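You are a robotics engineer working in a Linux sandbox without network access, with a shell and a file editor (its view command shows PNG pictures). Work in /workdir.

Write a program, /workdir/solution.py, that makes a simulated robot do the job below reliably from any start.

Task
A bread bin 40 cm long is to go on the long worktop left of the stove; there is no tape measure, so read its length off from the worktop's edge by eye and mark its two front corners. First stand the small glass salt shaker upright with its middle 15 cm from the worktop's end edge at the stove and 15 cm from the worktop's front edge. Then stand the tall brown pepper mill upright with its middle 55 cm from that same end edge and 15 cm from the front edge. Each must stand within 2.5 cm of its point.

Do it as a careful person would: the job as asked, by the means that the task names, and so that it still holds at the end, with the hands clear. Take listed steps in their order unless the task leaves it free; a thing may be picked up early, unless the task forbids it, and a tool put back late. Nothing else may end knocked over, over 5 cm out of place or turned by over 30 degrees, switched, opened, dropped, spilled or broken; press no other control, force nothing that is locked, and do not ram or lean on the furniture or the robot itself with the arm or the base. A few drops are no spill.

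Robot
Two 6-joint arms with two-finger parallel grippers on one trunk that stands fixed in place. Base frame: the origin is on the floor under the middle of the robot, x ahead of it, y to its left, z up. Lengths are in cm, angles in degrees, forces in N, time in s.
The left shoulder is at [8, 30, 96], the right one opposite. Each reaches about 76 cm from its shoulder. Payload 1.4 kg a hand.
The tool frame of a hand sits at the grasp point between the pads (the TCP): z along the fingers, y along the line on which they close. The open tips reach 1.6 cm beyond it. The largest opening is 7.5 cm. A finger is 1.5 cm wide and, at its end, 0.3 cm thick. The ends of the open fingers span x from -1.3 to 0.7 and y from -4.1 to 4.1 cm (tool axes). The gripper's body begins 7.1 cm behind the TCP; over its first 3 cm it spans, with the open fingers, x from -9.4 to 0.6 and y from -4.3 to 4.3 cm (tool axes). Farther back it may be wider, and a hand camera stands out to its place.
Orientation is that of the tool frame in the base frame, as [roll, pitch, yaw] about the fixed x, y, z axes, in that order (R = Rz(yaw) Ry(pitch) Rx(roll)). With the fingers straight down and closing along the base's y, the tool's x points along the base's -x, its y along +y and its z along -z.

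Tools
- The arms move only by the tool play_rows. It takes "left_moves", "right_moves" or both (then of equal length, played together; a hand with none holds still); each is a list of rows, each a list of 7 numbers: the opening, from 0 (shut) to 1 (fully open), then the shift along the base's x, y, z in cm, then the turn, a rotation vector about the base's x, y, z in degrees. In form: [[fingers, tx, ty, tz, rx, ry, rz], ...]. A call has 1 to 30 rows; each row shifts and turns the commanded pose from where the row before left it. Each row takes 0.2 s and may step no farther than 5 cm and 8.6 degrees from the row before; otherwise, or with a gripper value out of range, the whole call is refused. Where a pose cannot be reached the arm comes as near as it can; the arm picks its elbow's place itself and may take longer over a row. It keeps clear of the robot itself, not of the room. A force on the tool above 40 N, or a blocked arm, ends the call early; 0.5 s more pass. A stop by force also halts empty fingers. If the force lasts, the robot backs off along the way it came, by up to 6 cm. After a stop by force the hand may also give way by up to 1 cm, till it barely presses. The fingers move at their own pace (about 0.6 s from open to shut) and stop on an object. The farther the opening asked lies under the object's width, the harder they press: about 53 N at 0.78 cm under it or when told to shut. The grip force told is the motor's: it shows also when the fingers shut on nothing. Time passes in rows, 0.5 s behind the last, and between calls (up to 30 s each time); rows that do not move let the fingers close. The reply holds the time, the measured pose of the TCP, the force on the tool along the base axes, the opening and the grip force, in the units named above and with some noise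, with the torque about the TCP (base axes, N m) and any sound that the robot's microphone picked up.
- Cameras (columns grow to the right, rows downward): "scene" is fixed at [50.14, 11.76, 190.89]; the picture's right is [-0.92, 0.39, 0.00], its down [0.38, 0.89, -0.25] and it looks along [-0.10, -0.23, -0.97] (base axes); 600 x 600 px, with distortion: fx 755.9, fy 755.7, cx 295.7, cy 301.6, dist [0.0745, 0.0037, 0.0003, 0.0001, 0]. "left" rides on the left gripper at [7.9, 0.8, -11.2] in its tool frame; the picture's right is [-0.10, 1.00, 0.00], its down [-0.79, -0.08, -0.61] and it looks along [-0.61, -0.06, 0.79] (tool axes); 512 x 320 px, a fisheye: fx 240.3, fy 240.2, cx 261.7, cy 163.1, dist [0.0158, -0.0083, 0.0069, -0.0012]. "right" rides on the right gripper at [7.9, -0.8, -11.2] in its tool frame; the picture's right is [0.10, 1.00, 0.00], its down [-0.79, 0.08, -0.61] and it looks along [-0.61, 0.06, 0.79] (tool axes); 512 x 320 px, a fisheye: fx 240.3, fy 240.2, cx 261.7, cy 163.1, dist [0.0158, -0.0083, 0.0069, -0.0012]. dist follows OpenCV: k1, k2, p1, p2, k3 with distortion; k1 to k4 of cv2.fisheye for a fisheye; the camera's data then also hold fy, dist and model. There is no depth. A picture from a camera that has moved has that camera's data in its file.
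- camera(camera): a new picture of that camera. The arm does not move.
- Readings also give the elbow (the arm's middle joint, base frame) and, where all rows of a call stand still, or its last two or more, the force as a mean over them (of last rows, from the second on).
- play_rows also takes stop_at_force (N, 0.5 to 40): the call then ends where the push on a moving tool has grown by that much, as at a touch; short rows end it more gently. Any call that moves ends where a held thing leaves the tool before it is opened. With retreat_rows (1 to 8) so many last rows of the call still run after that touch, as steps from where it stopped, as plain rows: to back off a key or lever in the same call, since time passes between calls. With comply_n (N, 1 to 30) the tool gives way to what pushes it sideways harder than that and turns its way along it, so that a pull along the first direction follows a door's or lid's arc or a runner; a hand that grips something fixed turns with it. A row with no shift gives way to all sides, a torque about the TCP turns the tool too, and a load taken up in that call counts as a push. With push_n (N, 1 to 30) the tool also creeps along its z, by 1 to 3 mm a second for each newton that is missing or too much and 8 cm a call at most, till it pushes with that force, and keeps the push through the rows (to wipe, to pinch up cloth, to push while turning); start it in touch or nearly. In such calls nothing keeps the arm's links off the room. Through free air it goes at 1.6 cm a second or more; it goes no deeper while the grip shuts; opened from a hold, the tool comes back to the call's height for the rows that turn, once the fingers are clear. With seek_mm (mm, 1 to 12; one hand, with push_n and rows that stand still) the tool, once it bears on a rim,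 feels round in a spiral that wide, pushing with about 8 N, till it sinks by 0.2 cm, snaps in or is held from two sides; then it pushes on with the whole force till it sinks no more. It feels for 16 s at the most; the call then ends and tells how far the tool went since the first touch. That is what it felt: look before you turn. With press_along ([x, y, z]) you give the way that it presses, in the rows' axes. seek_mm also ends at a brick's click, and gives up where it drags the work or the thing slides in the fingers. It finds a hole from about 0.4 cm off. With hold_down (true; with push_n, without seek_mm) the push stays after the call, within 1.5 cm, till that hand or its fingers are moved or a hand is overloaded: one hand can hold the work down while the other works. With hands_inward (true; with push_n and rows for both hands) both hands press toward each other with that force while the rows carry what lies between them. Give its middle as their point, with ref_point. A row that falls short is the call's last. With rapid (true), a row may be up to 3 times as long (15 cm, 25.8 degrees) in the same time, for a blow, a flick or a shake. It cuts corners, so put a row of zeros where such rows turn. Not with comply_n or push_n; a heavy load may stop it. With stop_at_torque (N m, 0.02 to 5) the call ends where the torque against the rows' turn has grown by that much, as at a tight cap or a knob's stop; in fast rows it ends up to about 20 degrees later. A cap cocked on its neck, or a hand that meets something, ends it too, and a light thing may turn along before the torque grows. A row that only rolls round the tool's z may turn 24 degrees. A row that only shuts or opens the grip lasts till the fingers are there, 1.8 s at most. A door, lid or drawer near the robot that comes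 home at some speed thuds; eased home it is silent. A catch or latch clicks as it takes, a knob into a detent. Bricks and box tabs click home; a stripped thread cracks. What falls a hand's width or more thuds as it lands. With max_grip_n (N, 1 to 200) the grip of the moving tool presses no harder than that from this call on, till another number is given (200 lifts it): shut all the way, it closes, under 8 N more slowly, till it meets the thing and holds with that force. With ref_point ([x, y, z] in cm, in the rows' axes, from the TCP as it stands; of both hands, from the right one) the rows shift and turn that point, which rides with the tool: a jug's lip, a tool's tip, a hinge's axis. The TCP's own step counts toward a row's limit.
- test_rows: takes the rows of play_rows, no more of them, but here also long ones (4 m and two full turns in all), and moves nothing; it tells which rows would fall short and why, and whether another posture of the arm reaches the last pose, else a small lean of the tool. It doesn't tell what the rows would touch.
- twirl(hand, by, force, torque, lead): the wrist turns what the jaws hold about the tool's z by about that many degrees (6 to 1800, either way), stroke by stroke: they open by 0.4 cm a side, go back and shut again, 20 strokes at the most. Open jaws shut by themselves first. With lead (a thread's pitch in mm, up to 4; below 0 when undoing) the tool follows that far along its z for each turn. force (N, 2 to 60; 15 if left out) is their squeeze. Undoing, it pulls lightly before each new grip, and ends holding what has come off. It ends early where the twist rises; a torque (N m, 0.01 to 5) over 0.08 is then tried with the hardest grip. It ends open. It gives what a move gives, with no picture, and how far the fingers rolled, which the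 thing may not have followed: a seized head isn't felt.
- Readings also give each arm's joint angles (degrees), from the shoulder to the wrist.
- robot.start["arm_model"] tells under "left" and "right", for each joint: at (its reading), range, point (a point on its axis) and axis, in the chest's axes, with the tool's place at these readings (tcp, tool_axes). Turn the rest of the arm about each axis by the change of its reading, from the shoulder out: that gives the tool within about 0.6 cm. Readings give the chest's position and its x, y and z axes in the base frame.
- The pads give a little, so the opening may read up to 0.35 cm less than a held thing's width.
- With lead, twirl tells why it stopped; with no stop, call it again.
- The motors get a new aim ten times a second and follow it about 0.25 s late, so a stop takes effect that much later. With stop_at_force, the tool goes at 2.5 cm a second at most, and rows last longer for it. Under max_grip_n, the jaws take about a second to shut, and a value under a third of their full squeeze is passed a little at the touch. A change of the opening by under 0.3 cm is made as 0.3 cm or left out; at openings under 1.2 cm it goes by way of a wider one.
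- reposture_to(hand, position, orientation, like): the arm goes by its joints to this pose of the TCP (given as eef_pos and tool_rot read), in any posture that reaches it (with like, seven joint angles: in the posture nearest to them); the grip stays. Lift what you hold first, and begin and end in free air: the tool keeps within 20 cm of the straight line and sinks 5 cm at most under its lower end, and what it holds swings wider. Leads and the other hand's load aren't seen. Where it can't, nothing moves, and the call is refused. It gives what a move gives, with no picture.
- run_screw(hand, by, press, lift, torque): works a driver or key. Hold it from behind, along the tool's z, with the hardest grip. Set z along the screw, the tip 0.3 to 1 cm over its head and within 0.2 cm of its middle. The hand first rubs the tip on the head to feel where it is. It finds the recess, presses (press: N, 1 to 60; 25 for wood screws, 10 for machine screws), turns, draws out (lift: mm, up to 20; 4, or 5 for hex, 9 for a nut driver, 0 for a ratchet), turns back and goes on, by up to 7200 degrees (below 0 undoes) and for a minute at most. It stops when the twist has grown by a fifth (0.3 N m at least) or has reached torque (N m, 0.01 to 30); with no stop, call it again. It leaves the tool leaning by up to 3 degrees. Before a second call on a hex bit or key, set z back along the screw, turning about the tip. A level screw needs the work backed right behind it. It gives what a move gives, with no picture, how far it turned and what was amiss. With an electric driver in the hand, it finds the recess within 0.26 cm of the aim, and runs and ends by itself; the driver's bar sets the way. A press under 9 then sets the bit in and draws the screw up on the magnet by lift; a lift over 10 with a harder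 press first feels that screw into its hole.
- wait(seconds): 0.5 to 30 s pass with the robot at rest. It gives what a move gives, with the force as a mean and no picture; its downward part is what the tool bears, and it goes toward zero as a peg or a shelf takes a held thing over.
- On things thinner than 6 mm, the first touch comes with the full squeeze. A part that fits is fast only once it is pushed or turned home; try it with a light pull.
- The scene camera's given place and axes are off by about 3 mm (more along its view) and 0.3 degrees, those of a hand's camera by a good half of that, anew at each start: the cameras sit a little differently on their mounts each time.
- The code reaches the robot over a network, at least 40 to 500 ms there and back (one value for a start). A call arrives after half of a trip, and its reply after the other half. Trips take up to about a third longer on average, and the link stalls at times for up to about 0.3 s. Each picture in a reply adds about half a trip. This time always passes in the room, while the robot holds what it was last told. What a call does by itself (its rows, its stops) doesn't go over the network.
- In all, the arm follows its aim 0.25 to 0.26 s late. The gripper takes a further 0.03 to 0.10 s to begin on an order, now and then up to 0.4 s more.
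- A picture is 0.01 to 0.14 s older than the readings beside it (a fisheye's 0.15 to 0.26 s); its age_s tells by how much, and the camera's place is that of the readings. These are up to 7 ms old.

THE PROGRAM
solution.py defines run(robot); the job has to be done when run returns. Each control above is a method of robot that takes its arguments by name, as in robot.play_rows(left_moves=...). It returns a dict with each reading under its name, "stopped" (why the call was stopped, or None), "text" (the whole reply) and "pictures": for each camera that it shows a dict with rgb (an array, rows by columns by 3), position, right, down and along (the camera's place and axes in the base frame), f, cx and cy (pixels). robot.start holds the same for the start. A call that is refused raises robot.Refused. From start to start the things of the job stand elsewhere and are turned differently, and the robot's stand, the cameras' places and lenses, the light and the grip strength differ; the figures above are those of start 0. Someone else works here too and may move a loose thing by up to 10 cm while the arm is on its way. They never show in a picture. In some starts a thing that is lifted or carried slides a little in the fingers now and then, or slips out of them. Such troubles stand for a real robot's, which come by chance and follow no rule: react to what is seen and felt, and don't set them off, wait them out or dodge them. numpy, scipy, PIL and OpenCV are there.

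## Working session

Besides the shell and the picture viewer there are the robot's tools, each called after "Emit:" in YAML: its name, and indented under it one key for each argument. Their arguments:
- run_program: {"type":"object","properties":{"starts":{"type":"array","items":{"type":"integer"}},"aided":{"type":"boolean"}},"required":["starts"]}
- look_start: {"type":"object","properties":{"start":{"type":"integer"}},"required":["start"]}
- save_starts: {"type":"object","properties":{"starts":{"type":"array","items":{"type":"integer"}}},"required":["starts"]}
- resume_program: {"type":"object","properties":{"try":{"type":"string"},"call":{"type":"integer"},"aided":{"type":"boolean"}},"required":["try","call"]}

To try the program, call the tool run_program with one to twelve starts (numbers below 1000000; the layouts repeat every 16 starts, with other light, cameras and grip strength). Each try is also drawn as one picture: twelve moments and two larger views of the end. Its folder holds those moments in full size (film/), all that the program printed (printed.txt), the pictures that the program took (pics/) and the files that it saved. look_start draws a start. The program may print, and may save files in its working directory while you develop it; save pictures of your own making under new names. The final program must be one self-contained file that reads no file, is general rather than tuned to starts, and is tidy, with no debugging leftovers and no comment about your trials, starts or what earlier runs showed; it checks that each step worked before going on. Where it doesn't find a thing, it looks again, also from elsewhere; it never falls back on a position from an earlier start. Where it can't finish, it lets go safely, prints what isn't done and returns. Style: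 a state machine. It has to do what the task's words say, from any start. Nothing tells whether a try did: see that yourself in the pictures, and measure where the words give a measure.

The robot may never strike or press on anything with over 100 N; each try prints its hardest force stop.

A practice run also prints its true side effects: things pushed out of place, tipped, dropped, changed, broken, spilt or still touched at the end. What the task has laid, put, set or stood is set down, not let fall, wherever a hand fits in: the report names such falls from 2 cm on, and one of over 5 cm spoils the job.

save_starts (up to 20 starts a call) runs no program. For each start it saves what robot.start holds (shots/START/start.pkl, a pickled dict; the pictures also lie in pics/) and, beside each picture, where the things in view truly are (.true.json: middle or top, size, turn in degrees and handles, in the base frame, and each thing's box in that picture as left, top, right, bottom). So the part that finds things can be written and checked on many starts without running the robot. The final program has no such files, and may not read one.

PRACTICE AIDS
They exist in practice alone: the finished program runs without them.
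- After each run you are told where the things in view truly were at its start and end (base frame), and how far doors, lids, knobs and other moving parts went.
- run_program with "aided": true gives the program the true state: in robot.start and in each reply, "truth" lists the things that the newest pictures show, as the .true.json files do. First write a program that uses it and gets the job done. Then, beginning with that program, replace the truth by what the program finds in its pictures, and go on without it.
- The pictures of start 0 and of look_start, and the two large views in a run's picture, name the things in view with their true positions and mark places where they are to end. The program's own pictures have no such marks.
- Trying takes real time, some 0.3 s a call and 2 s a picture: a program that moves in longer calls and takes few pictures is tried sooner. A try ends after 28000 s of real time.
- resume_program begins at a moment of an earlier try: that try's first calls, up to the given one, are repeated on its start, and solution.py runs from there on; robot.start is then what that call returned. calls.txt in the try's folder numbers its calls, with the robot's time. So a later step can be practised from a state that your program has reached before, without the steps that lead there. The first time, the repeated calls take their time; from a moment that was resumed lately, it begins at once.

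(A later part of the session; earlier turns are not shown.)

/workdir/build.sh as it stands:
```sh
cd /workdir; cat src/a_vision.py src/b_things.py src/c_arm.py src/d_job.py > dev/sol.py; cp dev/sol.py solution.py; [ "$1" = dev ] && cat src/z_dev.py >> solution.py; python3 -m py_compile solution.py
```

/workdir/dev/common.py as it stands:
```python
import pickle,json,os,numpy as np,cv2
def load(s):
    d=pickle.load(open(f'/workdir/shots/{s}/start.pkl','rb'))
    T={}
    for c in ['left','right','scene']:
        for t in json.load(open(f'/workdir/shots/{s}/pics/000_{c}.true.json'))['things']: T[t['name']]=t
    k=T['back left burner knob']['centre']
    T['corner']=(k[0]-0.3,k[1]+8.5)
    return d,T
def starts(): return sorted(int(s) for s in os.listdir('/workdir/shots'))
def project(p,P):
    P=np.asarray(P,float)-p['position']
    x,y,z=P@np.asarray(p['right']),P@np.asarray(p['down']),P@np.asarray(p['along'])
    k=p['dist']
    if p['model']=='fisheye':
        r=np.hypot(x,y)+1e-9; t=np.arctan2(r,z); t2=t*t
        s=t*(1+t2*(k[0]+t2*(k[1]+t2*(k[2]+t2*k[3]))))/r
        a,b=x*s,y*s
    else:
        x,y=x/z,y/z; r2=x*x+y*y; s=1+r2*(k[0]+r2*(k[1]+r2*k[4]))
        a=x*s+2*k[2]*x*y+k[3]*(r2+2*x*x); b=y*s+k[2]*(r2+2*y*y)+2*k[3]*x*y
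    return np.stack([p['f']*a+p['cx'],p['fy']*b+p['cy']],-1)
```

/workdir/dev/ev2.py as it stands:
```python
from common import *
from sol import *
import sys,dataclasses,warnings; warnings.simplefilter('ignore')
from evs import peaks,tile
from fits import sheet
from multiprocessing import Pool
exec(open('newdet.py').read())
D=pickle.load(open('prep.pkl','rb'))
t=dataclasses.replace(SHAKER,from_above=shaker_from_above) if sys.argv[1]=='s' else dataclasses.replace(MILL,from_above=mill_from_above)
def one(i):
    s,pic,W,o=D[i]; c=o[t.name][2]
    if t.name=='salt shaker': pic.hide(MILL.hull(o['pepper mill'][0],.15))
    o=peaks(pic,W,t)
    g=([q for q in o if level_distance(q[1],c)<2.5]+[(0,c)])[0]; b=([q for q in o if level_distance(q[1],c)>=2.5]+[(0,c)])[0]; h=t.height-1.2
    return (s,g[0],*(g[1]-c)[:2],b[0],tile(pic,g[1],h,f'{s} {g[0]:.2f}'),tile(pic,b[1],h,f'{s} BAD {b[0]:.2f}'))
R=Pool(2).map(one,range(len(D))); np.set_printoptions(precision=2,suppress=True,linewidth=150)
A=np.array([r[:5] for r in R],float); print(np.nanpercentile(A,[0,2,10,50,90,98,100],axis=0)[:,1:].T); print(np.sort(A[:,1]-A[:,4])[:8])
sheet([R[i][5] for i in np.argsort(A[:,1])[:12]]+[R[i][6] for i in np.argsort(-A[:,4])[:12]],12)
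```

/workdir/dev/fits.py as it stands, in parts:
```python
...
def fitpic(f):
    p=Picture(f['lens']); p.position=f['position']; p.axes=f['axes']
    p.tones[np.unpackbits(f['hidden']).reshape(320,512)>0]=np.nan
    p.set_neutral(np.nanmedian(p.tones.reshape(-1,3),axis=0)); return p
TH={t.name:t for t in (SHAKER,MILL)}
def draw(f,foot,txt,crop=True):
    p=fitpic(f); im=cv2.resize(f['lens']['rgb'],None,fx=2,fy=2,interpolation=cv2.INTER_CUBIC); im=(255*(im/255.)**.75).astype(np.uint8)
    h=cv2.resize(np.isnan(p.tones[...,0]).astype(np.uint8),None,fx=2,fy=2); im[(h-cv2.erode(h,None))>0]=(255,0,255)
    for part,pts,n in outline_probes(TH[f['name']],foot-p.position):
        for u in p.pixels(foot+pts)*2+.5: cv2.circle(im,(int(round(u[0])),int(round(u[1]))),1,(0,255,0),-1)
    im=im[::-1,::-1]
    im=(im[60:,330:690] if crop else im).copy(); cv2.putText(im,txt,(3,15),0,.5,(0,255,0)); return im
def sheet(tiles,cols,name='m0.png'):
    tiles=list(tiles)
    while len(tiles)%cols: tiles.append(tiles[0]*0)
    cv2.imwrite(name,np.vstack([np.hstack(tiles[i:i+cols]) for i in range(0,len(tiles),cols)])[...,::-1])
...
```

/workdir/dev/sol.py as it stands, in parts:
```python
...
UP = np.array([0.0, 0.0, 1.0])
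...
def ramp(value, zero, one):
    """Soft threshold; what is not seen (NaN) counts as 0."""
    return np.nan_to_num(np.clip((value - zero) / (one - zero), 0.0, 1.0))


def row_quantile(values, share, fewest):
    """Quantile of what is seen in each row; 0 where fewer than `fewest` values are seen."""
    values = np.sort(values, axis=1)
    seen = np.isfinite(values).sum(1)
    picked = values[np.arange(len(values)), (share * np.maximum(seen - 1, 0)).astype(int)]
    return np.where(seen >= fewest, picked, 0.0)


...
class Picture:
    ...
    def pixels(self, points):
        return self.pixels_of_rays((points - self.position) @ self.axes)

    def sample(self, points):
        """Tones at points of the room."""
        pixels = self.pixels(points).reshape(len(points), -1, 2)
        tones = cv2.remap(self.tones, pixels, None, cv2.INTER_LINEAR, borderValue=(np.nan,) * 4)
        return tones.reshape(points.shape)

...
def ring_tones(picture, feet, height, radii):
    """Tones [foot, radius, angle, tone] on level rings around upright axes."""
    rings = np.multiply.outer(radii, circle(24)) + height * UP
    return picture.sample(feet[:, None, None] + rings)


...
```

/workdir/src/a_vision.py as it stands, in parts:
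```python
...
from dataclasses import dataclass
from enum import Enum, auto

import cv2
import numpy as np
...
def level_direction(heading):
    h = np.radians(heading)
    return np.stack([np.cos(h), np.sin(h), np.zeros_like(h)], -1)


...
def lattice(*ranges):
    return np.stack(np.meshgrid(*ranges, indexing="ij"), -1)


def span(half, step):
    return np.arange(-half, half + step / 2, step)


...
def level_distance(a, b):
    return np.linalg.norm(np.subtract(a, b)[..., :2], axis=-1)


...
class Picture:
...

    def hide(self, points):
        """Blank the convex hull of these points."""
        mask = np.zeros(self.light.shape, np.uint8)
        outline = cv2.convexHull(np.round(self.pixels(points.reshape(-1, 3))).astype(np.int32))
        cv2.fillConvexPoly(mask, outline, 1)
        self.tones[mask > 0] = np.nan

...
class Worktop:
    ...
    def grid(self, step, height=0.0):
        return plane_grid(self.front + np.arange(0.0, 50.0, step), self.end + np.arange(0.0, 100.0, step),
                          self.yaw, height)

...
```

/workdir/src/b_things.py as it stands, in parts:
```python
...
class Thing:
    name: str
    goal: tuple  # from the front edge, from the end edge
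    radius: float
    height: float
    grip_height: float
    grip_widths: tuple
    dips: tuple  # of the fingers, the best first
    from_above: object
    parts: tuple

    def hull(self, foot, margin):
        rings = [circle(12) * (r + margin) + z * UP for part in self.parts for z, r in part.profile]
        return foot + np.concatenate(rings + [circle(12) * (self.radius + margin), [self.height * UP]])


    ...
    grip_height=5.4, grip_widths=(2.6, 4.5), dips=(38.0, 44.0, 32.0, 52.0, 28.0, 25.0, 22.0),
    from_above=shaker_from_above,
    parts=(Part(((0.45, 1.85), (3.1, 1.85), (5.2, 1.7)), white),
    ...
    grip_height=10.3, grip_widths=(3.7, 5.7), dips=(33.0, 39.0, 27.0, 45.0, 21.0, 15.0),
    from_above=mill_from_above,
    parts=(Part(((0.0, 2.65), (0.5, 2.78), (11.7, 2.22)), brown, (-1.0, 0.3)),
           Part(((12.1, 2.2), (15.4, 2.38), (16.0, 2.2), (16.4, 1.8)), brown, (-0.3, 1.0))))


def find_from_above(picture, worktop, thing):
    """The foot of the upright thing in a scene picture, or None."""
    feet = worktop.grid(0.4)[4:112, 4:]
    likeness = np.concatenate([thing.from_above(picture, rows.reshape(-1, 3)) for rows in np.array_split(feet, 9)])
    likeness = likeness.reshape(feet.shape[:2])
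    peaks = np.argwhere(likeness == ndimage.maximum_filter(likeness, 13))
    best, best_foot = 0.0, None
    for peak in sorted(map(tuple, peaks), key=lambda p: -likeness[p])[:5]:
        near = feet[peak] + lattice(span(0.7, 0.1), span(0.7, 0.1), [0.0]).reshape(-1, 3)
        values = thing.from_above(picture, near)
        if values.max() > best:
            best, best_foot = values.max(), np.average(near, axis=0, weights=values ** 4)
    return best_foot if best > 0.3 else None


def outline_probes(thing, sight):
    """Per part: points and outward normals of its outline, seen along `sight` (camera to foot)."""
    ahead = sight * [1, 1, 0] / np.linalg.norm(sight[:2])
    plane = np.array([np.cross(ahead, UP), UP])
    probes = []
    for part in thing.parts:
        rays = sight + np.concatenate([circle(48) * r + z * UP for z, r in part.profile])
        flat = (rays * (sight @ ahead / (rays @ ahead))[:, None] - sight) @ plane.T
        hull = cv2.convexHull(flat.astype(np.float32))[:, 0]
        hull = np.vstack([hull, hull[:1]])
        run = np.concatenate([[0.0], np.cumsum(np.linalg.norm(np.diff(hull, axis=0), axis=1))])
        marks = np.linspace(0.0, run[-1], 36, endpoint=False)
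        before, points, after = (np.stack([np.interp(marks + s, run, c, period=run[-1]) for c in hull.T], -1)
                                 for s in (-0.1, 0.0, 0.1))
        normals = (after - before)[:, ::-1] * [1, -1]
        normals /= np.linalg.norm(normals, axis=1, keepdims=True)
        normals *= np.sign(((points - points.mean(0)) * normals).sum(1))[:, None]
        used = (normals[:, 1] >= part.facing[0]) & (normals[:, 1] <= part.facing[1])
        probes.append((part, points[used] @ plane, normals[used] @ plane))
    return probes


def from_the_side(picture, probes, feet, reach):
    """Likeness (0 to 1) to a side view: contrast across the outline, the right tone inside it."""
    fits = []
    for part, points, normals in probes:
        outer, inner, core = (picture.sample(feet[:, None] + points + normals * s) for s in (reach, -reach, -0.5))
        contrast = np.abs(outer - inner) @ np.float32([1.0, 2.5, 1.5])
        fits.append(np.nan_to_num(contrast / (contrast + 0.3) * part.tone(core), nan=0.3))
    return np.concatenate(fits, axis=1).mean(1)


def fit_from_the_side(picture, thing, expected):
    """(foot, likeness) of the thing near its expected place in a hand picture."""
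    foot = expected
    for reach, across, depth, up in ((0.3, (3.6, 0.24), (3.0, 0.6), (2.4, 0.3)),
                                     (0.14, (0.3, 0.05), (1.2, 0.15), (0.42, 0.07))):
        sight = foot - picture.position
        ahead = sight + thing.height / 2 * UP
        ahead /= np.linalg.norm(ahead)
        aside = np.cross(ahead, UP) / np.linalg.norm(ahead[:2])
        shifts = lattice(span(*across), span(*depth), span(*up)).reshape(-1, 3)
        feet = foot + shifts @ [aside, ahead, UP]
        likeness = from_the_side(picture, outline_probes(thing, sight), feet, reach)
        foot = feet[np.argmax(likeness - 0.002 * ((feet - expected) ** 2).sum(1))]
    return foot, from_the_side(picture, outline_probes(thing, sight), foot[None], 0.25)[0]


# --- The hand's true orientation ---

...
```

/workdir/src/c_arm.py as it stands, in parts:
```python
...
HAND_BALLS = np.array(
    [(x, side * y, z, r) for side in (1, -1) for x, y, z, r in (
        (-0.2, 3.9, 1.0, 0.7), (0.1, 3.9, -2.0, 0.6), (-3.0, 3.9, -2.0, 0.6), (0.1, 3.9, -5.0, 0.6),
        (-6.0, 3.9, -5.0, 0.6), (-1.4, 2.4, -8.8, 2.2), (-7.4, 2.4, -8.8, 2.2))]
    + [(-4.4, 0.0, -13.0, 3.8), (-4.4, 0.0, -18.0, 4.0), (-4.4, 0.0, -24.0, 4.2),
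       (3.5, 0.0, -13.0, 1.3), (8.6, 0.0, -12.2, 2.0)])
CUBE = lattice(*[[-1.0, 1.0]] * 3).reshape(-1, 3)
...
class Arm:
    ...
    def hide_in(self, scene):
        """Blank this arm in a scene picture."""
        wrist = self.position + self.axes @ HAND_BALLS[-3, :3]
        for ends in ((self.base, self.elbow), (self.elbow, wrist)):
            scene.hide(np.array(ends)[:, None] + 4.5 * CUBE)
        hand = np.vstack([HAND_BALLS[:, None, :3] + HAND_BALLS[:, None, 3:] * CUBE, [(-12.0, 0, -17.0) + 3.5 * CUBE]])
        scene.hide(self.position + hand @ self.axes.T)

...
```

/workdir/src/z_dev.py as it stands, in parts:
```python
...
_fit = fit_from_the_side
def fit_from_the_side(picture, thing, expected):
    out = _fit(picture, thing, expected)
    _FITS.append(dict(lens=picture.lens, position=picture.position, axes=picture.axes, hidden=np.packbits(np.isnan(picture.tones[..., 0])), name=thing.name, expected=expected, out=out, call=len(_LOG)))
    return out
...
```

View /workdir/dev/m0.png

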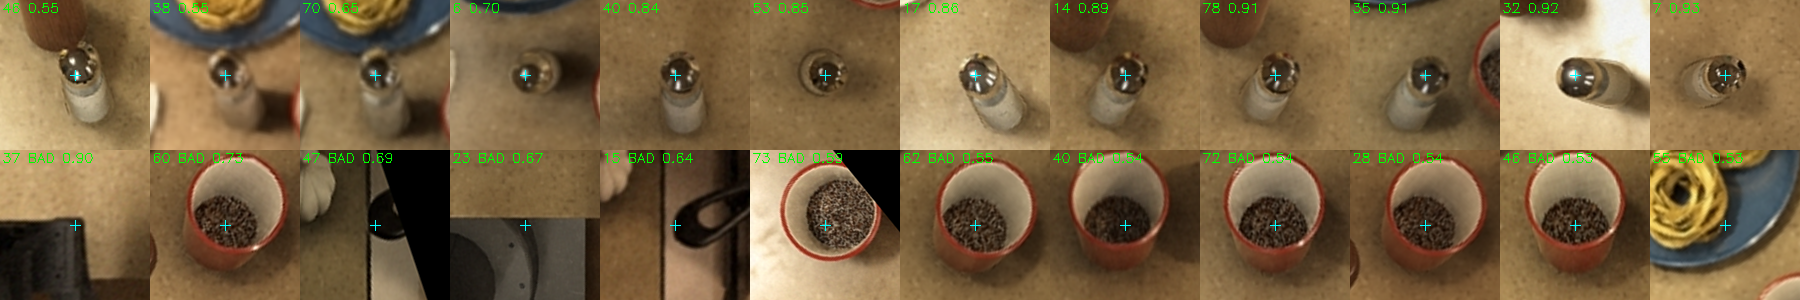

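```bash
cd /workdir/dev && cat > newdet.py <<'EOF'
def glints(picture):
    if not hasattr(picture,'gl'):
        picture.gl = cv2.dilate(cv2.morphologyEx(picture.light, cv2.MORPH_TOPHAT, np.ones((6, 6))), np.ones((11,11)))
    return picture.gl

def shaker_from_above(picture, feet):
    light, red, blue = np.moveaxis(ring_tones(picture, feet, 7.9, [0.3, 0.7, 1.05, 1.4, 2.05, 2.6, 3.2]), -1, 0)
    low, around, high = (row_quantile(light[:, 5], share, 17) for share in (0.25, 0.5, 0.75))
    outside = np.where(np.isfinite(light[:, 4:6]), light[:, 4:6], around[:, None, None])
    dark = np.sort(outside.max(1) - light[:, 1:4].min(1), axis=1)
    disc = ramp(dark[:, 2:12].mean(1), 0.05, 0.6) * ramp(light[:, 1:3].mean((1, 2)) - around, -0.1, -0.4)
    g = cv2.remap(glints(picture), picture.pixels(feet + 8.2 * UP)[None], None, cv2.INTER_LINEAR)[0]
    chrome = ramp(g, 0.35, 0.85) * ramp(light[:, 1].mean(1), -0.25, -0.55)
    tint = blue[:, :2].mean((1, 2))
    grey = ramp(tint - blue[:, 3].mean(1), -0.05, 0.08) * ramp(tint, 0.6, 0.4) * ramp(np.abs(red[:, :4].mean((1, 2))), 0.2, 0.08)
    blush = row_quantile(np.abs(red[:, 4:]).max(1), 0.7, 15)
    plain = ramp(high - low, 0.9, 0.45) * ramp(around, -0.9, -0.55) * ramp(row_quantile(blue[:, 5], 0.5, 17), -0.4, -0.2) * ramp(blush, 0.3, 0.15)
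    shaker_from_above.g=np.array([dark[:, 2:12].mean(1),light[:, 1:3].mean((1, 2)) - around,g,light[:, 1].mean(1),tint - blue[:, 3].mean(1),high-low,around,blush]).T
    return disc * chrome * grey * plain * (high > low)

def mill_from_above(picture, feet):
    light, red, _ = np.moveaxis(ring_tones(picture, feet, 15.5, [2.1, 2.75]), -1, 0)
    rim = (ramp(red[:, 0], 0.0, 0.15) * ramp(red[:, 0], 0.75, 0.55)).mean(1)
    step = np.abs(red[:, 0] - red[:, 1]) + 0.3 * np.abs(light[:, 0] - light[:, 1])
    outline = np.sort(ramp(step, 0.0, 0.4), axis=1)[:, 8:].mean(1)
    nut = ring_tones(picture, feet, 17.3, [0.25])[:, 0, :, 1].mean(1)
    steel = ramp(red[:, 0].mean(1) - nut, 0.0, 0.2)
    _, top_red, top_blue = np.moveaxis(ring_tones(picture, feet, 16.4, [1.2])[:, 0], -1, 0)
    wood = ramp(top_red.mean(1), -0.2, -0.03) * ramp(np.abs(top_red - np.roll(top_red, 1, 1)).mean(1), 0.09, 0.045)
    body = picture.sample(feet[:, None] + np.outer([3.0, 6.0, 9.0], UP))[..., 1]
    L,R,B=np.moveaxis(ring_tones(picture, feet, 15.5, [1.2,2.1,2.75,3.4]), -1, 0)
    d={}
    for i in range(4):
        for n,X in (('L',L),('R',R),('B',B)):
            for q in (.1,.5,.9): d[f'{n}{i}q{q}']=row_quantile(X[:,i],q,5)
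    d['dL']=row_quantile(L[:,2]-L[:,1],.5,5); d['dR']=row_quantile(R[:,1]-R[:,2],.5,5)
    mill_from_above.d=d
    return rim ** 2 * outline * steel * wood * (1.0 - ramp(body, 0.6, 0.8).max(1))
EOF
time python3 ev2.py s; python3 t9.py
cat > t10.py <<'EOF'
from common import *
from sol import *
exec(open('newdet.py').read())
D=pickle.load(open('prep.pkl','rb')); np.set_printoptions(precision=2,suppress=True,linewidth=200)
P=[];N=[]
for s,pic,W,o in D:
    mill_from_above(pic,o['pepper mill'][0][None]); P.append(mill_from_above.d)
    f=np.array(o['pepper mill'][1]); 
    if len(f):
        v=mill_from_above(pic,f); N.append({k:x[v>.25] for k,x in mill_from_above.d.items()})
for k in P[0]:
    a=np.concatenate([x[k] for x in P]); b=np.concatenate([x[k] for x in N]); lo,hi=np.nanpercentile(a,[0,100]); r=np.mean((b<lo)|(b>hi))
    if r>.45: print(f'{k:10}',np.nanpercentile(a,[0,5,50,95,100]),np.nanpercentile(b,[0,5,25,50,75,95,100]),'rejects',round(r,2),len(b))
EOF
python3 t10.py
```

```text
[[ 0.57  0.67  0.96  1.    1.    1.    1.  ]
 [-1.24 -0.88 -0.65 -0.25  0.48  0.75  0.96]
 [-0.87 -0.7  -0.31  0.2   0.81  1.13  1.36]
 [ 0.    0.    0.    0.19  0.5   0.68  0.73]]
[0.11 0.27 0.28 0.33 0.4  0.41 0.41 0.42]
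[[ 0.42  0.42  0.49  0.67  0.82  0.84  0.96]
 [-0.94 -0.9  -0.83 -0.61 -0.41 -0.39 -0.3 ]
 [ 0.77  0.82  0.9   1.22  1.49  1.58  1.68]
 [-1.14 -1.09 -1.01 -0.76 -0.6  -0.55 -0.49]
 [ 0.    0.05  0.07  0.17  0.24  0.27  0.3 ]
 [ 0.05  0.08  0.09  0.19  0.46  0.49  0.82]
 [-0.52 -0.42 -0.4  -0.15  0.08  0.18  0.21]
 [ 0.02  0.02  0.03  0.05  0.08  0.1   0.12]]
L0q0.1     [-1.15 -0.92 -0.54 -0.02  0.05] [-2.26 -1.86 -1.46 -1.17 -1.03 -0.89 -0.64] rejects 0.55 86
B0q0.1     [-0.41 -0.36 -0.1   0.13  0.21] [-0.95 -0.86 -0.76 -0.45 -0.16 -0.07  0.01] rejects 0.53 86
R1q0.1     [0.07 0.09 0.18 0.23 0.25] [-0.07 -0.05  0.04  0.05  0.07  0.08  0.12] rejects 0.72 86
R1q0.5     [0.15 0.19 0.26 0.29 0.31] [0.08 0.09 0.1  0.12 0.14 0.2  0.28] rejects 0.78 86
R1q0.9     [0.23 0.27 0.3  0.34 0.37] [0.13 0.14 0.17 0.36 0.41 0.5  0.53] rejects 0.91 86
B1q0.1     [-0.62 -0.61 -0.5  -0.41 -0.36] [-1.18 -1.01 -0.84 -0.67 -0.49 -0.41 -0.35] rejects 0.52 86
B1q0.5     [-0.56 -0.5  -0.41 -0.31 -0.23] [-0.7  -0.67 -0.57 -0.23 -0.14 -0.07 -0.05] rejects 0.8 86
B1q0.9     [-0.43 -0.36 -0.26 -0.1  -0.04] [-0.52 -0.49 -0.43 -0.04  0.05  0.17  0.24] rejects 0.73 86
L2q0.5     [-0.32 -0.24  0.13  0.36  0.54] [-1.11 -0.92 -0.72 -0.57 -0.44 -0.34  0.04] rejects 0.97 86
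L2q0.9     [-0.14 -0.04  0.25  0.52  0.63] [-0.49 -0.45 -0.33 -0.21 -0.11 -0.    0.19] rejects 0.62 86
R2q0.5     [-0.14 -0.09 -0.02  0.03  0.04] [-0.02  0.02  0.06  0.08  0.1   0.13  0.16] rejects 0.91 86
B2q0.5     [-0.09 -0.06  0.05  0.22  0.26] [-0.68 -0.57 -0.47 -0.19 -0.14 -0.05  0.03] rejects 0.85 86
L3q0.5     [-0.32 -0.16  0.13  0.36  0.52] [-0.92 -0.84 -0.72 -0.56 -0.48 -0.35 -0.17] rejects 0.98 86
L3q0.9     [-0.13 -0.03  0.28  0.53  0.63] [-0.49 -0.37 -0.23 -0.15 -0.08  0.02  0.12] rejects 0.53 86
R3q0.5     [-0.16 -0.09 -0.02  0.03  0.03] [-0.25 -0.2   0.04  0.06  0.07  0.09  0.11] rejects 0.9 86
B3q0.1     [-0.38 -0.31 -0.23 -0.12 -0.04] [-0.93 -0.89 -0.68 -0.34 -0.23 -0.18 -0.13] rejects 0.48 86
B3q0.5     [-0.09 -0.09  0.04  0.23  0.34] [-0.6  -0.53 -0.25 -0.12 -0.07  0.27  0.59] rejects 0.66 86
dL         [0.53 0.58 0.86 1.1  1.21] [-0.57 -0.07  0.03  0.12  0.23  0.46  0.54] rejects 0.97 86
dR         [0.18 0.19 0.24 0.31 0.35] [0.   0.01 0.02 0.06 0.1  0.13 0.15] rejects 1.0 86
real	0m25.025s
user	0m39.524s
sys	0m6.838s
```

View /workdir/dev/m0.png

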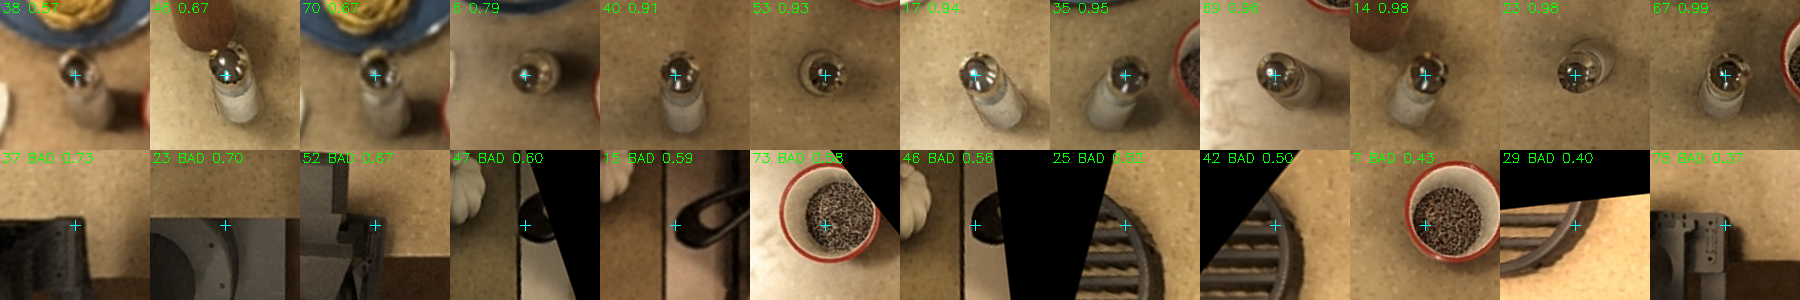

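```bash
cd /workdir && python3 - <<'EOF'
s=open('src/a_vision.py').read()
i=s.index('def mill_from_above')
s=s[:i]+'''def mill_from_above(picture, feet):
    """Likeness (0 to 1) to the mill's head: a dark brown rim around a steel nut."""
    light, red, _ = np.moveaxis(ring_tones(picture, feet, 15.5, [2.1, 2.75]), -1, 0)
    rim = (ramp(red[:, 0], 0.0, 0.15) * ramp(red[:, 0], 0.75, 0.55)).mean(1)
    step = red[:, 0] - red[:, 1] + 0.3 * (light[:, 1] - light[:, 0])
    outline = np.sort(ramp(step, 0.05, 0.4), axis=1)[:, 8:].mean(1)
    nut = ring_tones(picture, feet, 17.3, [0.25])[:, 0, :, 1].mean(1)
    return rim ** 2 * outline * ramp(red[:, 0].mean(1) - nut, 0.0, 0.2)


def shaker_from_above(picture, feet):
    """Likeness (0 to 1) to the shaker's cap: a dark grey, glinting disc with plain worktop around it."""
    rings = ring_tones(picture, feet, 7.9, [0.3, 0.7, 1.05, 1.4, 2.05, 2.6, 3.2])
    light, red, blue = np.moveaxis(rings, -1, 0)
    low, around, high = (row_quantile(light[:, 5], share, 17) for share in (0.25, 0.5, 0.75))
    outside = np.where(np.isfinite(light[:, 4:6]), light[:, 4:6], around[:, None, None])
    step = np.sort(outside.max(1) - light[:, 1:4].min(1), axis=1)[:, 2:12].mean(1)
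    dark = ramp(light[:, 1:3].mean((1, 2)) - around, -0.1, -0.4) * ramp(light[:, 1].mean(1), -0.25, -0.55)
    tint = blue[:, :2].mean((1, 2))
    grey = (ramp(tint - blue[:, 3].mean(1), -0.05, 0.08) * ramp(tint, 0.6, 0.4)
            * ramp(np.abs(red[:, :4].mean((1, 2))), 0.2, 0.08))
    plain = ((high > low) * ramp(high - low, 0.9, 0.45) * ramp(around, -0.9, -0.55)
             * ramp(row_quantile(blue[:, 5], 0.5, 17), -0.4, -0.2)
             * ramp(row_quantile(np.abs(red[:, 4:]).max(1), 0.7, 15), 0.3, 0.15))
    return ramp(step, 0.05, 0.6) * dark * grey * plain * ramp(picture.glint(feet + 8.2 * UP), 0.35, 0.85)
'''
s=s.replace('''    def hide(self, points):
''','''    @cached_property
    def glints(self):
        return cv2.dilate(cv2.morphologyEx(self.light, cv2.MORPH_TOPHAT, np.ones((6, 6))), np.ones((11, 11)))

    def glint(self, points):
        """How far the brightest small spot near each point stands out."""
        return cv2.remap(self.glints, self.pixels(points)[None], None, cv2.INTER_LINEAR)[0]

    def hide(self, points):
''').replace('from enum import Enum, auto\n','from enum import Enum, auto\nfrom functools import cached_property\n')
open('src/a_vision.py','w').write(s)
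s=open('src/c_arm.py').read()
s=s.replace("HAND_BALLS[:, None, :3] + HAND_BALLS[:, None, 3:] * CUBE, [(-12.0, 0, -17.0) + 3.5 * CUBE]])","HAND_BALLS[:, None, :3] + (HAND_BALLS[:, None, 3:] + 1.0) * CUBE,\n                          [(-12.0, 0.0, -17.0) + 4.5 * CUBE]])")
open('src/c_arm.py','w').write(s)
EOF
sh build.sh dev; cd dev; python3 evs.py; cp m0.png m1.png; python3 - <<'EOF'
import pickle
for r in ('006_start1','006_start14','006_start6'):
    F=pickle.load(open(f'../runs/{r}/log.pkl','rb'))['fits']
    print(r,[(i,f['name'][0],round(float(f['out'][1]),2)) for i,f in enumerate(F)])
EOF
```

```text
[[-0.95 -0.4  -0.    0.35  0.85]
 [-1.1  -0.5   0.    0.81  1.2 ]
 [-1.5  -0.85 -0.01  0.79  1.15]] no end [ 1  8 11 16 25 27 28 29 30 32 40 44 45 52 65 69 76 77 78] far []
[[ 0.66  0.77  0.92  1.    1.    1.    1.  ]
 [-1.04 -0.65 -0.45  0.04  0.67  0.95  1.11]
 [-1.27 -0.87 -0.4   0.03  0.55  1.08  1.2 ]
 [ 0.09  0.12  0.19  0.32  0.49  0.59  0.66]] hidden [21.]
[[ 0.55  0.74  0.97  1.    1.    1.    1.  ]
 [-1.25 -0.88 -0.66 -0.25  0.43  0.75  0.96]
 [-0.91 -0.7  -0.3   0.2   0.81  1.13  1.36]
 [ 0.    0.    0.    0.18  0.35  0.64  0.7 ]] hidden [46.]
salt-mill [-0.25  0.17] [0.19 0.22] [0.98 1.48]
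006_start1 [(0, 's', 0.58), (1, 's', 0.51), (2, 's', 0.66), (3, 's', 0.6), (4, 's', 0.55), (5, 's', 0.59), (6, 'p', 0.82), (7, 'p', 0.8), (8, 'p', 0.66), (9, 'p', 0.71), (10, 'p', 0.58), (11, 'p', 0.6), (12, 'p', 0.65), (13, 'p', 0.85), (14, 'p', 0.82), (15, 'p', 0.7), (16, 'p', 0.7), (17, 'p', 0.6)]
006_start14 [(0, 's', 0.72), (1, 's', 0.69), (2, 's', 0.6), (3, 's', 0.72), (4, 's', 0.73), (5, 's', 0.73), (6, 's', 0.65), (7, 's', 0.62), (8, 's', 0.68), (9, 's', 0.39), (10, 's', 0.38), (11, 's', 0.33), (12, 's', 0.38), (13, 's', 0.35), (14, 's', 0.38), (15, 's', 0.38), (16, 's', 0.35), (17, 's', 0.34), (18, 's', 0.37)]
006_start6 [(0, 's', 0.67), (1, 's', 0.66), (2, 's', 0.52), (3, 's', 0.36), (4, 's', 0.36), (5, 's', 0.35), (6, 's', 0.33), (7, 's', 0.37), (8, 's', 0.36), (9, 's', 0.36), (10, 's', 0.34), (11, 's', 0.42), (12, 's', 0.45), (13, 's', 0.43), (14, 's', 0.46), (15, 's', 0.47), (16, 's', 0.45), (17, 's', 0.37), (18, 's', 0.39), (19, 's', 0.37), (20, 's', 0.39), (21, 's', 0.44), (22, 's', 0.38), (23, 's', 0.41), (24, 's', 0.42), (25, 's', 0.35), (26, 's', 0.38), (27, 's', 0.42), (28, 's', 0.42), (29, 's', 0.42), (30, 's', 0.43), (31, 's', 0.37), (32, 's', 0.39), (33, 's', 0.42), (34, 's', 0.42), (35, 's', 0.4), (36, 's', 0.42), (37, 's', 0.37), (38, 's', 0.35), (39, 's', 0.28), (40, 'p', 0.12), (41, 'p', 0.12), (42, 'p', 0.13)]
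```

View /workdir/dev/m1.png

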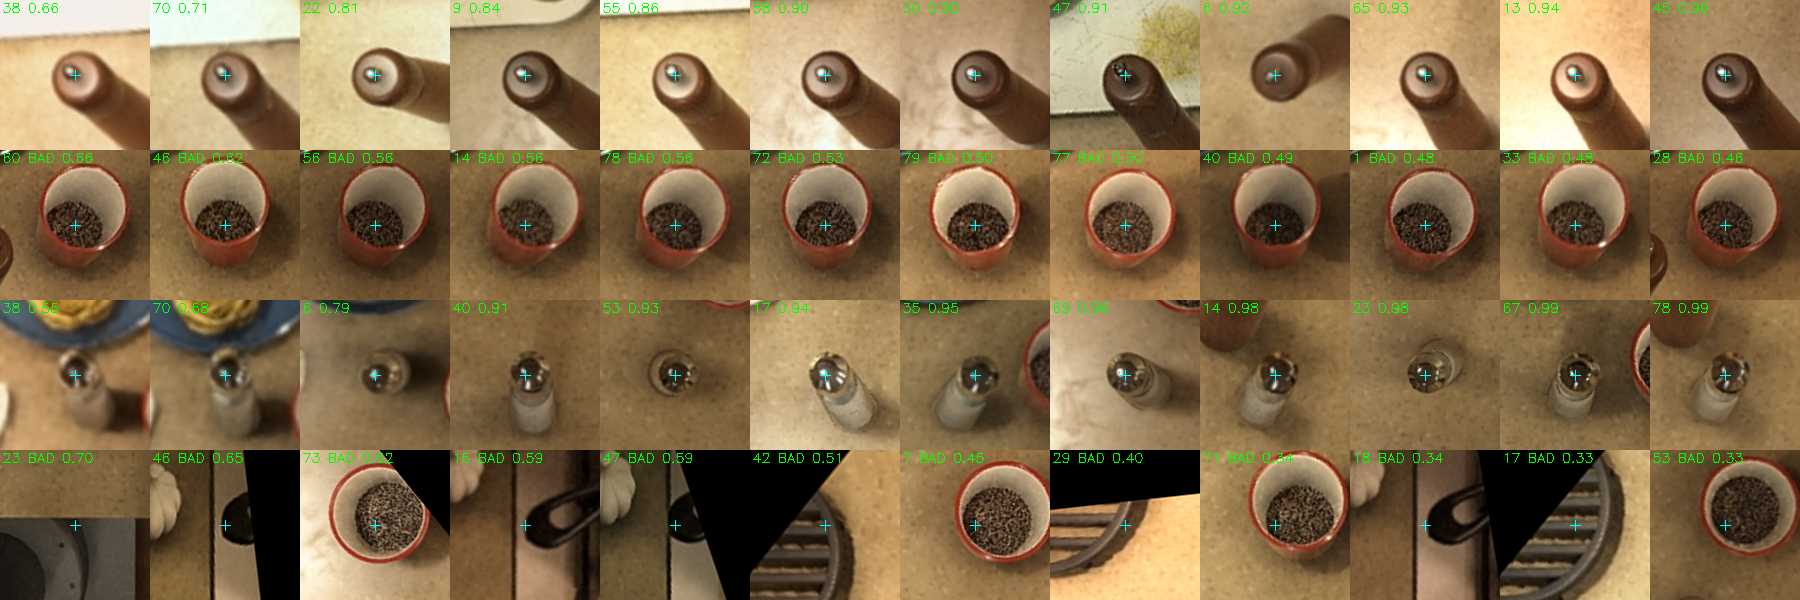

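```bash
cd /workdir && python3 - <<'EOF'
s=open('src/a_vision.py').read()
s=s.replace("outline = np.sort(ramp(step, 0.05, 0.4), axis=1)[:, 8:].mean(1)","outline = np.sort(ramp(step, 0.05, 0.4), axis=1)[:, 8:].mean(1) * ramp(row_quantile(step, 0.4, 12), 0.0, 0.25)")
open('src/a_vision.py','w').write(s)
EOF
sh build.sh dev; cd dev; python3 evs.py; python3 fits.py 006_start1:0,1,2,6,7,8,13,15 006_start6:0,15
```

```text
[[-0.95 -0.4  -0.    0.35  0.85]
 [-1.1  -0.5   0.    0.81  1.2 ]
 [-1.5  -0.85 -0.01  0.79  1.15]] no end [ 1  8 11 16 25 27 28 29 30 32 40 44 45 52 65 69 76 77 78] far []
[[ 0.66  0.77  0.92  1.    1.    1.    1.  ]
 [-1.04 -0.61 -0.44  0.05  0.67  0.94  1.12]
 [-1.27 -0.86 -0.37  0.03  0.55  1.08  1.2 ]
 [ 0.03  0.03  0.11  0.26  0.41  0.53  0.66]] hidden [21.]
[[ 0.55  0.74  0.97  1.    1.    1.    1.  ]
 [-1.25 -0.88 -0.66 -0.25  0.43  0.75  0.96]
 [-0.91 -0.7  -0.3   0.2   0.81  1.13  1.36]
 [ 0.    0.    0.    0.18  0.35  0.64  0.7 ]] hidden [46.]
salt-mill [-0.26  0.16] [0.19 0.17] [0.98 0.72]
```

View /workdir/dev/m0.png

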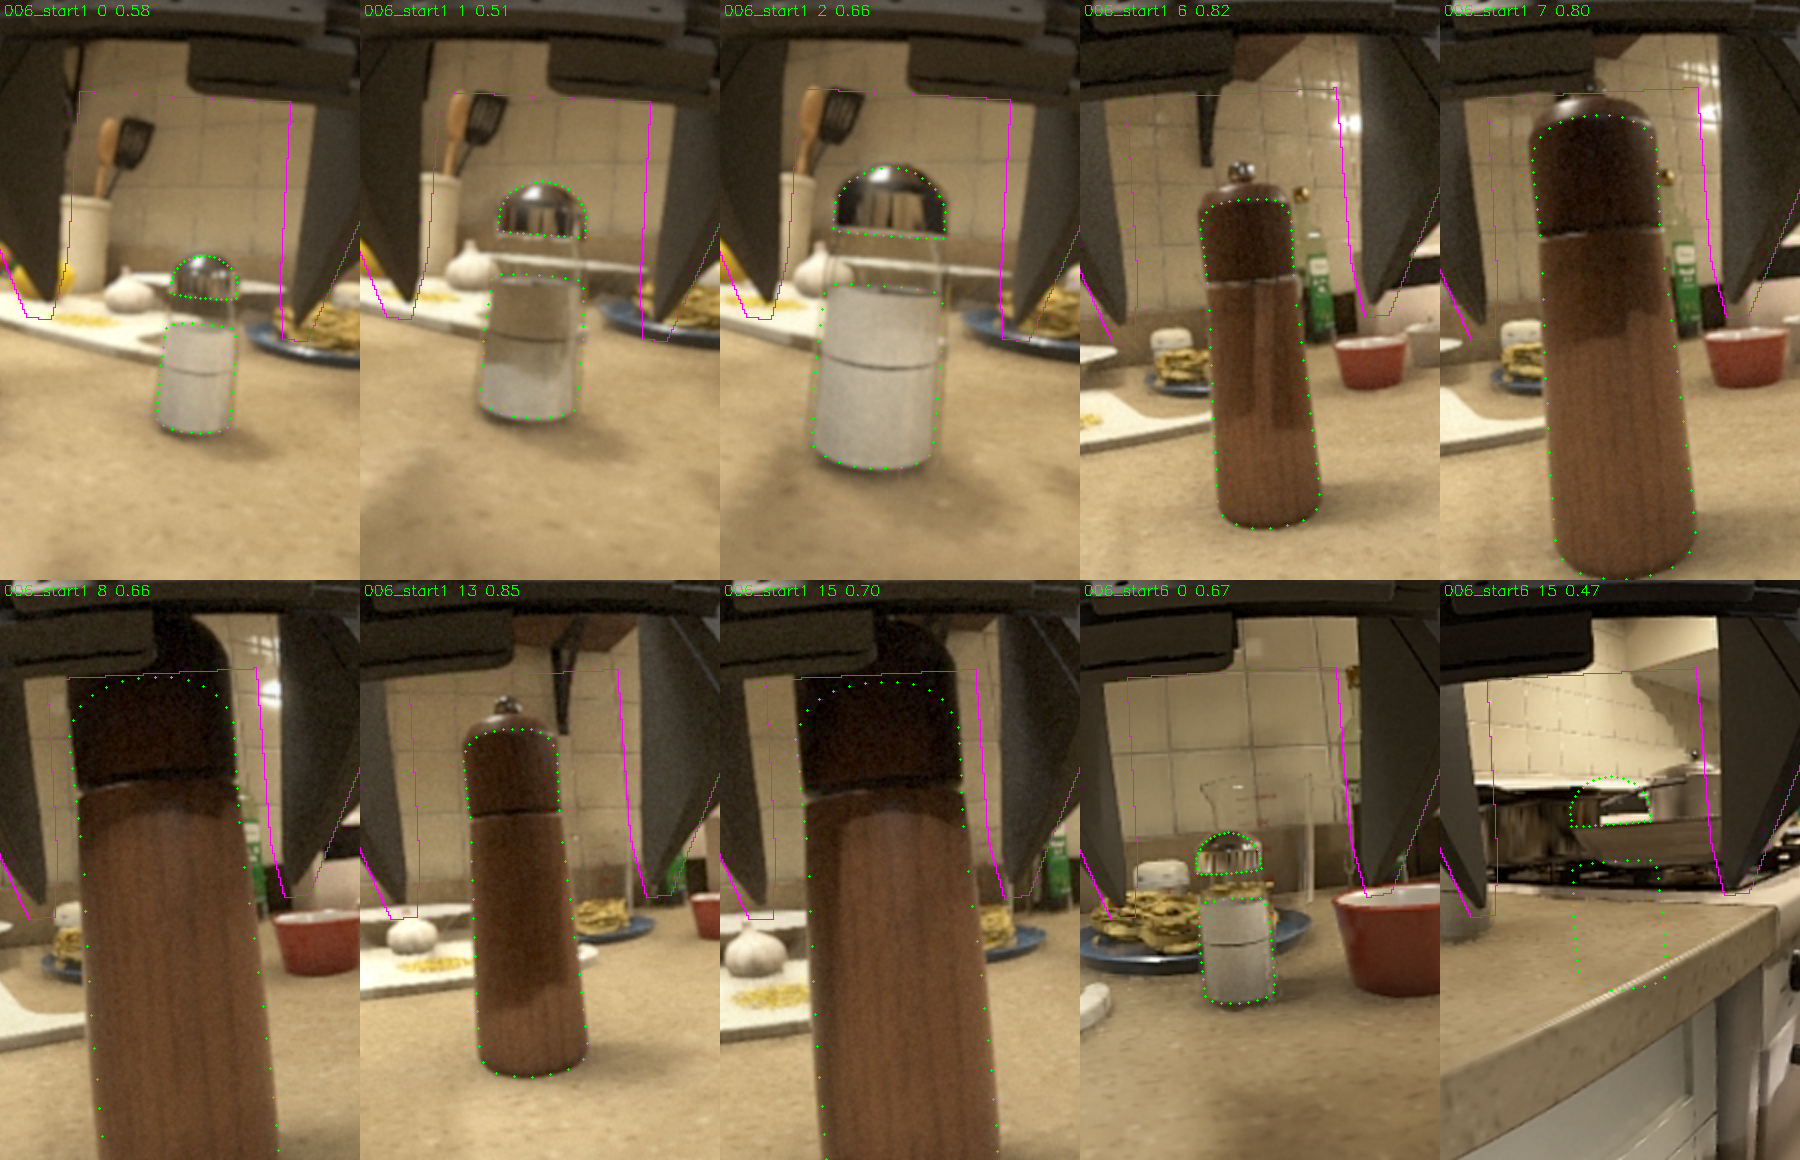

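```bash
cd /workdir && python3 - <<'EOF'
s=open('src/b_things.py').read()
i=s.index('def find_from_above'); j=s.index('def outline_probes'); k=s.index('def from_the_side'); l=s.index("# --- The hand's true orientation")
new_find='''def sightings_from_above(picture, worktop, thing):
    """(likeness, foot) of the best places for the upright thing in a scene picture."""
    feet = worktop.grid(0.4)[4:112, 4:]
    likeness = np.concatenate([thing.from_above(picture, rows.reshape(-1, 3)) for rows in np.array_split(feet, 9)])
    likeness = likeness.reshape(feet.shape[:2])
    sightings = []
    for _ in range(4):
        peak = feet[np.unravel_index(likeness.argmax(), likeness.shape)]
        likeness[level_distance(feet, peak) < 3.5] = 0.0
        sightings.append(refine_from_above(picture, thing, peak))
    return sightings


def refine_from_above(picture, thing, foot):
    near = foot + lattice(span(1.0, 0.1), span(1.0, 0.1), [0.0]).reshape(-1, 3)
    likeness = thing.from_above(picture, near).astype(float)
    return likeness.max(), np.average(near, axis=0, weights=likeness ** 4 + 1e-12)


'''
new_side='''def mean_of_seen(values):
    """Mean of each row; where little is seen it tends to a middling value."""
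    seen = np.isfinite(values)
    return (np.where(seen, values, 0.0).sum(1) + 0.8) / (seen.sum(1) + 2.0)


def from_the_side(picture, thing, sight, feet, reach):
    """Likeness (0 to 1) of each part, and of the seam, to a side view of the thing."""
    fits = []
    for part, points, normals in outline_probes(thing, sight):
        outer, inner, core = (picture.sample(feet[:, None] + points + normals * s) for s in (reach, -reach, -0.5))
        contrast = np.abs(outer - inner) @ np.float32([1.0, 2.5, 1.5])
        fits.append(mean_of_seen(contrast / (contrast + 0.3) * part.tone(core)))
    height, radius = thing.seam
    facing = np.degrees(np.arctan2(-sight[1], -sight[0]))
    seam = feet[:, None] + radius * level_direction(facing + span(45.0, 15.0)) + height * UP
    light = [picture.sample(seam + s * UP)[..., 0] for s in (-0.4, 0.4, -reach / 3, 0.0, reach / 3)]
    depth = (np.min(light[:2], axis=0) - np.min(light[2:], axis=0)).clip(0)
    fits.append(mean_of_seen(depth / (depth + 0.1)))
    return np.stack(fits, -1)


def fit_from_the_side(picture, thing, expected, doubt):
    """(foot, likeness of the parts) of the thing in a hand picture, within `doubt` of the expected foot."""
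    foot = expected
    for reach, halves, steps in ((0.3, doubt * np.array([1.0, 0.9, 0.7]), (0.24, 0.6, 0.25)),
                                 (0.14, (0.3, 1.05, 0.35), (0.05, 0.15, 0.07))):
        sight = foot - picture.position
        ahead = sight + thing.height / 2 * UP
        ahead /= np.linalg.norm(ahead)
        aside = np.cross(ahead, UP) / np.linalg.norm(ahead[:2])
        feet = foot + lattice(*map(span, halves, steps)).reshape(-1, 3) @ [aside, ahead, UP]
        likeness = from_the_side(picture, thing, sight, feet, reach) @ [0.45, 0.4, 0.15]
        foot = feet[np.argmax(likeness - 0.04 * (((feet - expected) / doubt) ** 2).sum(1))]
    return foot, from_the_side(picture, thing, sight, foot[None], 0.25)[0]


'''
s=s[:i]+new_find+s[j:k]+new_side+s[l:]
s=s.replace("    parts: tuple\n","    parts: tuple\n    seam: tuple  # height and radius of the dark line around it\n")
s=s.replace("from_above=shaker_from_above,","from_above=shaker_from_above, seam=(3.1, 1.85),").replace("from_above=mill_from_above,","from_above=mill_from_above, seam=(11.9, 2.2),")
s=s.replace("(16.0, 2.2), (16.4, 1.8)), brown, (-0.3, 1.0))","(16.0, 2.2), (16.4, 1.8)), brown, (-0.3, 0.5))")
open('src/b_things.py','w').write(s)
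s=open('src/a_vision.py').read()
s=s.replace('''    return np.arange(-half, half + step / 2, step)''','''    count = round(half / step)
    return np.arange(-count, count + 1) * step''')
open('src/a_vision.py','w').write(s)
s=open('src/z_dev.py').read()
s=s.replace("expected):\n    out = _fit(picture, thing, expected)","expected, doubt):\n    out = _fit(picture, thing, expected, doubt)").replace("expected=expected,","expected=expected, doubt=doubt,")
open('src/z_dev.py','w').write(s)
EOF
sh build.sh dev; cd dev; cat > refit.py <<'EOF'
from fits import *
import time
np.set_printoptions(precision=2,suppress=True,linewidth=200)
tiles=[]
for a in sys.argv[1:]:
    r,idx=a.split(':'); F=pickle.load(open(f'../runs/{r}/log.pkl','rb'))['fits']
    for i in (map(int,idx.split(',')) if idx else range(len(F))):
        f=F[i]; t0=time.time(); foot,l=fit_from_the_side(fitpic(f),TH[f['name']],f['expected'],f.get('doubt',3.6))
        print(r,i,f['name'][0],l,(f['expected']-foot),'was',f['expected']-f['out'][0],round(time.time()-t0,1))
        tiles.append(draw(f,foot,f"{r} {i} {l}"))
sheet(tiles[:10],5)
EOF
python3 refit.py 006_start1:6,7,8,13,14,15,0,1,2,3,4,5 006_start14: 006_start6:0,1,2,3,4,11,12,14,15,21,27,30,40
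```

```text
006_start1 6 p [0.81 0.8  0.23] [-0.23  0.91  0.31] was [-0.52  1.    0.47] 0.2
006_start1 7 p [0.82 0.7  0.64] [ 1.01 -0.32 -0.59] was [ 0.47 -0.06 -0.12] 0.1
006_start1 8 p [0.82 0.8  0.67] [-0.04 -0.09 -0.58] was [ 0.22 -0.22  1.39] 0.2
006_start1 13 p [0.83 0.78 0.66] [ 0.55 -0.23 -2.06] was [-0.16 -0.   -1.68] 0.1
006_start1 14 p [0.82 0.73 0.46] [ 0.71 -0.24 -0.47] was [ 0.28 -0.1  -0.16] 0.1
006_start1 15 p [0.81 0.8  0.53] [ 0.28 -0.1  -0.35] was [ 0.13 -0.05  1.41] 0.1
006_start1 0 s [0.64 0.5  0.47] [-0.49  1.1   0.47] was [-0.38  1.19  0.56] 0.2
006_start1 1 s [0.46 0.55 0.59] [ 0.25  0.16 -0.22] was [ 0.38  0.23 -0.22] 0.2
006_start1 2 s [0.66 0.6  0.63] [-0.23 -0.19  0.04] was [-0.21 -0.23  0.18] 0.2
006_start1 3 s [0.63 0.55 0.45] [-0.43 -0.11  0.07] was [-0.43 -0.11  0.14] 0.2
006_start1 4 s [0.55 0.56 0.63] [ 0.17 -0.03 -0.09] was [ 0.43  0.13 -0.06] 0.2
006_start1 5 s [0.48 0.62 0.58] [-0.53 -0.27 -0.18] was [ 0.02 -0.05 -0.07] 0.2
006_start14 0 s [0.79 0.6  0.44] [-1.86  1.56  1.74] was [-2.    1.5   1.93] 0.2
006_start14 1 s [0.77 0.56 0.58] [ 0.   -0.28 -0.16] was [ 0.25 -0.12 -0.09] 0.2
006_start14 2 s [0.6  0.58 0.69] [ 0.05 -0.09 -0.25] was [ 0.42  0.16 -0.21] 0.2
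006_start14 3 s [0.78 0.64 0.69] [-0.38 -0.24 -0.  ] was [-0.4  -0.2   0.14] 0.2
006_start14 4 s [0.78 0.63 0.7 ] [ 0.15  0.04 -0.2 ] was [ 0. -0.  0.] 0.2
006_start14 5 s [0.78 0.62 0.68] [ 0.13  0.08 -0.2 ] was [ 0. -0.  0.] 0.2
006_start14 6 s [0.75 0.52 0.49] [-0.1  -1.24  0.03] was [ 0.33 -1.12  0.05] 0.2
006_start14 7 s [0.64 0.55 0.6 ] [-0.32  0.09 -0.13] was [-0.32  0.09 -0.03] 0.2
006_start14 8 s [0.69 0.63 0.7 ] [ 0.01 -0.05 -0.07] was [ 0.16 -0.02 -0.02] 0.2
006_start14 9 s [0.28 0.47 0.25] [ 1.65 -2.61  2.48] was [ 2.08 -2.41  2.46] 0.2
006_start14 10 s [0.3  0.45 0.16] [ 0.48 -0.02  0.79] was [ 0.35 -0.09  0.79] 0.2
006_start14 11 s [0.29 0.37 0.16] [-1.48 -0.32  0.45] was [-1.62 -0.38  0.48] 0.2
006_start14 12 s [0.29 0.46 0.1 ] [-0.93 -0.5   0.47] was [-0.81 -0.4   0.44] 0.2
006_start14 13 s [0.29 0.37 0.14] [-0.93 -0.08 -0.06] was [-3.02 -0.47  0.05] 0.2
006_start14 14 s [0.3  0.43 0.14] [-0.12 -0.1   0.01] was [-1.87 -0.56  0.13] 0.2
006_start14 15 s [0.3  0.46 0.11] [-0.18  0.07 -0.09] was [-0.18  0.07 -0.07] 0.2
006_start14 16 s [0.28 0.44 0.1 ] [-1.36  0.3   0.  ] was [-1.23  0.37  0.07] 0.2
006_start14 17 s [0.27 0.41 0.09] [-1.95  0.55  0.05] was [-1.66  0.63  0.08] 0.2
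006_start14 18 s [0.24 0.5  0.11] [-0.76 -1.    0.67] was [-0.61 -1.    0.68] 0.2
006_start6 0 s [0.75 0.53 0.64] [-0.64 -0.17  0.34] was [-0.65 -0.27  0.53] 0.2
006_start6 1 s [0.76 0.55 0.67] [ 0.14 -0.08 -0.26] was [ 0.14 -0.08 -0.17] 0.2
006_start6 2 s [0.34 0.63 0.74] [-0.46  0.   -0.15] was [ 0.12 -0.13  0.05] 0.2
006_start6 3 s [0.02 0.69 0.19] [-0.31 -2.97  0.14] was [-0.98 -2.71  0.22] 0.2
006_start6 4 s [0.02 0.69 0.19] [ 0.95 -0.33 -0.11] was [-0.15 -0.    0.04] 0.2
006_start6 11 s [0.34 0.5  0.11] [ 1.37 -0.98 -0.69] was [ 1.72 -0.09 -0.79] 0.2
006_start6 12 s [0.29 0.62 0.09] [ 1.67 -0.93 -0.8 ] was [ 1.66 -0.94 -0.82] 0.2
006_start6 14 s [0.29 0.64 0.2 ] [-0.27  1.13  0.07] was [-0.39  0.84  0.05] 0.2
006_start6 15 s [0.29 0.63 0.16] [0.09 0.27 0.02] was [0.09 0.27 0.02] 0.2
006_start6 21 s [0.27 0.61 0.09] [ 0.9   1.86 -0.77] was [ 0.78  1.98 -0.79] 0.2
006_start6 27 s [0.14 0.59 0.47] [-0.46  0.08  1.11] was [-2.23  2.83  0.47] 0.2
006_start6 30 s [0.36 0.51 0.53] [1.39 0.63 0.16] was [1.45 0.47 0.14] 0.2
006_start6 40 p [0.05 0.07 0.48] [ 0.32 -0.06  1.31] was [-0.24  3.45 -1.94] 0.1
```

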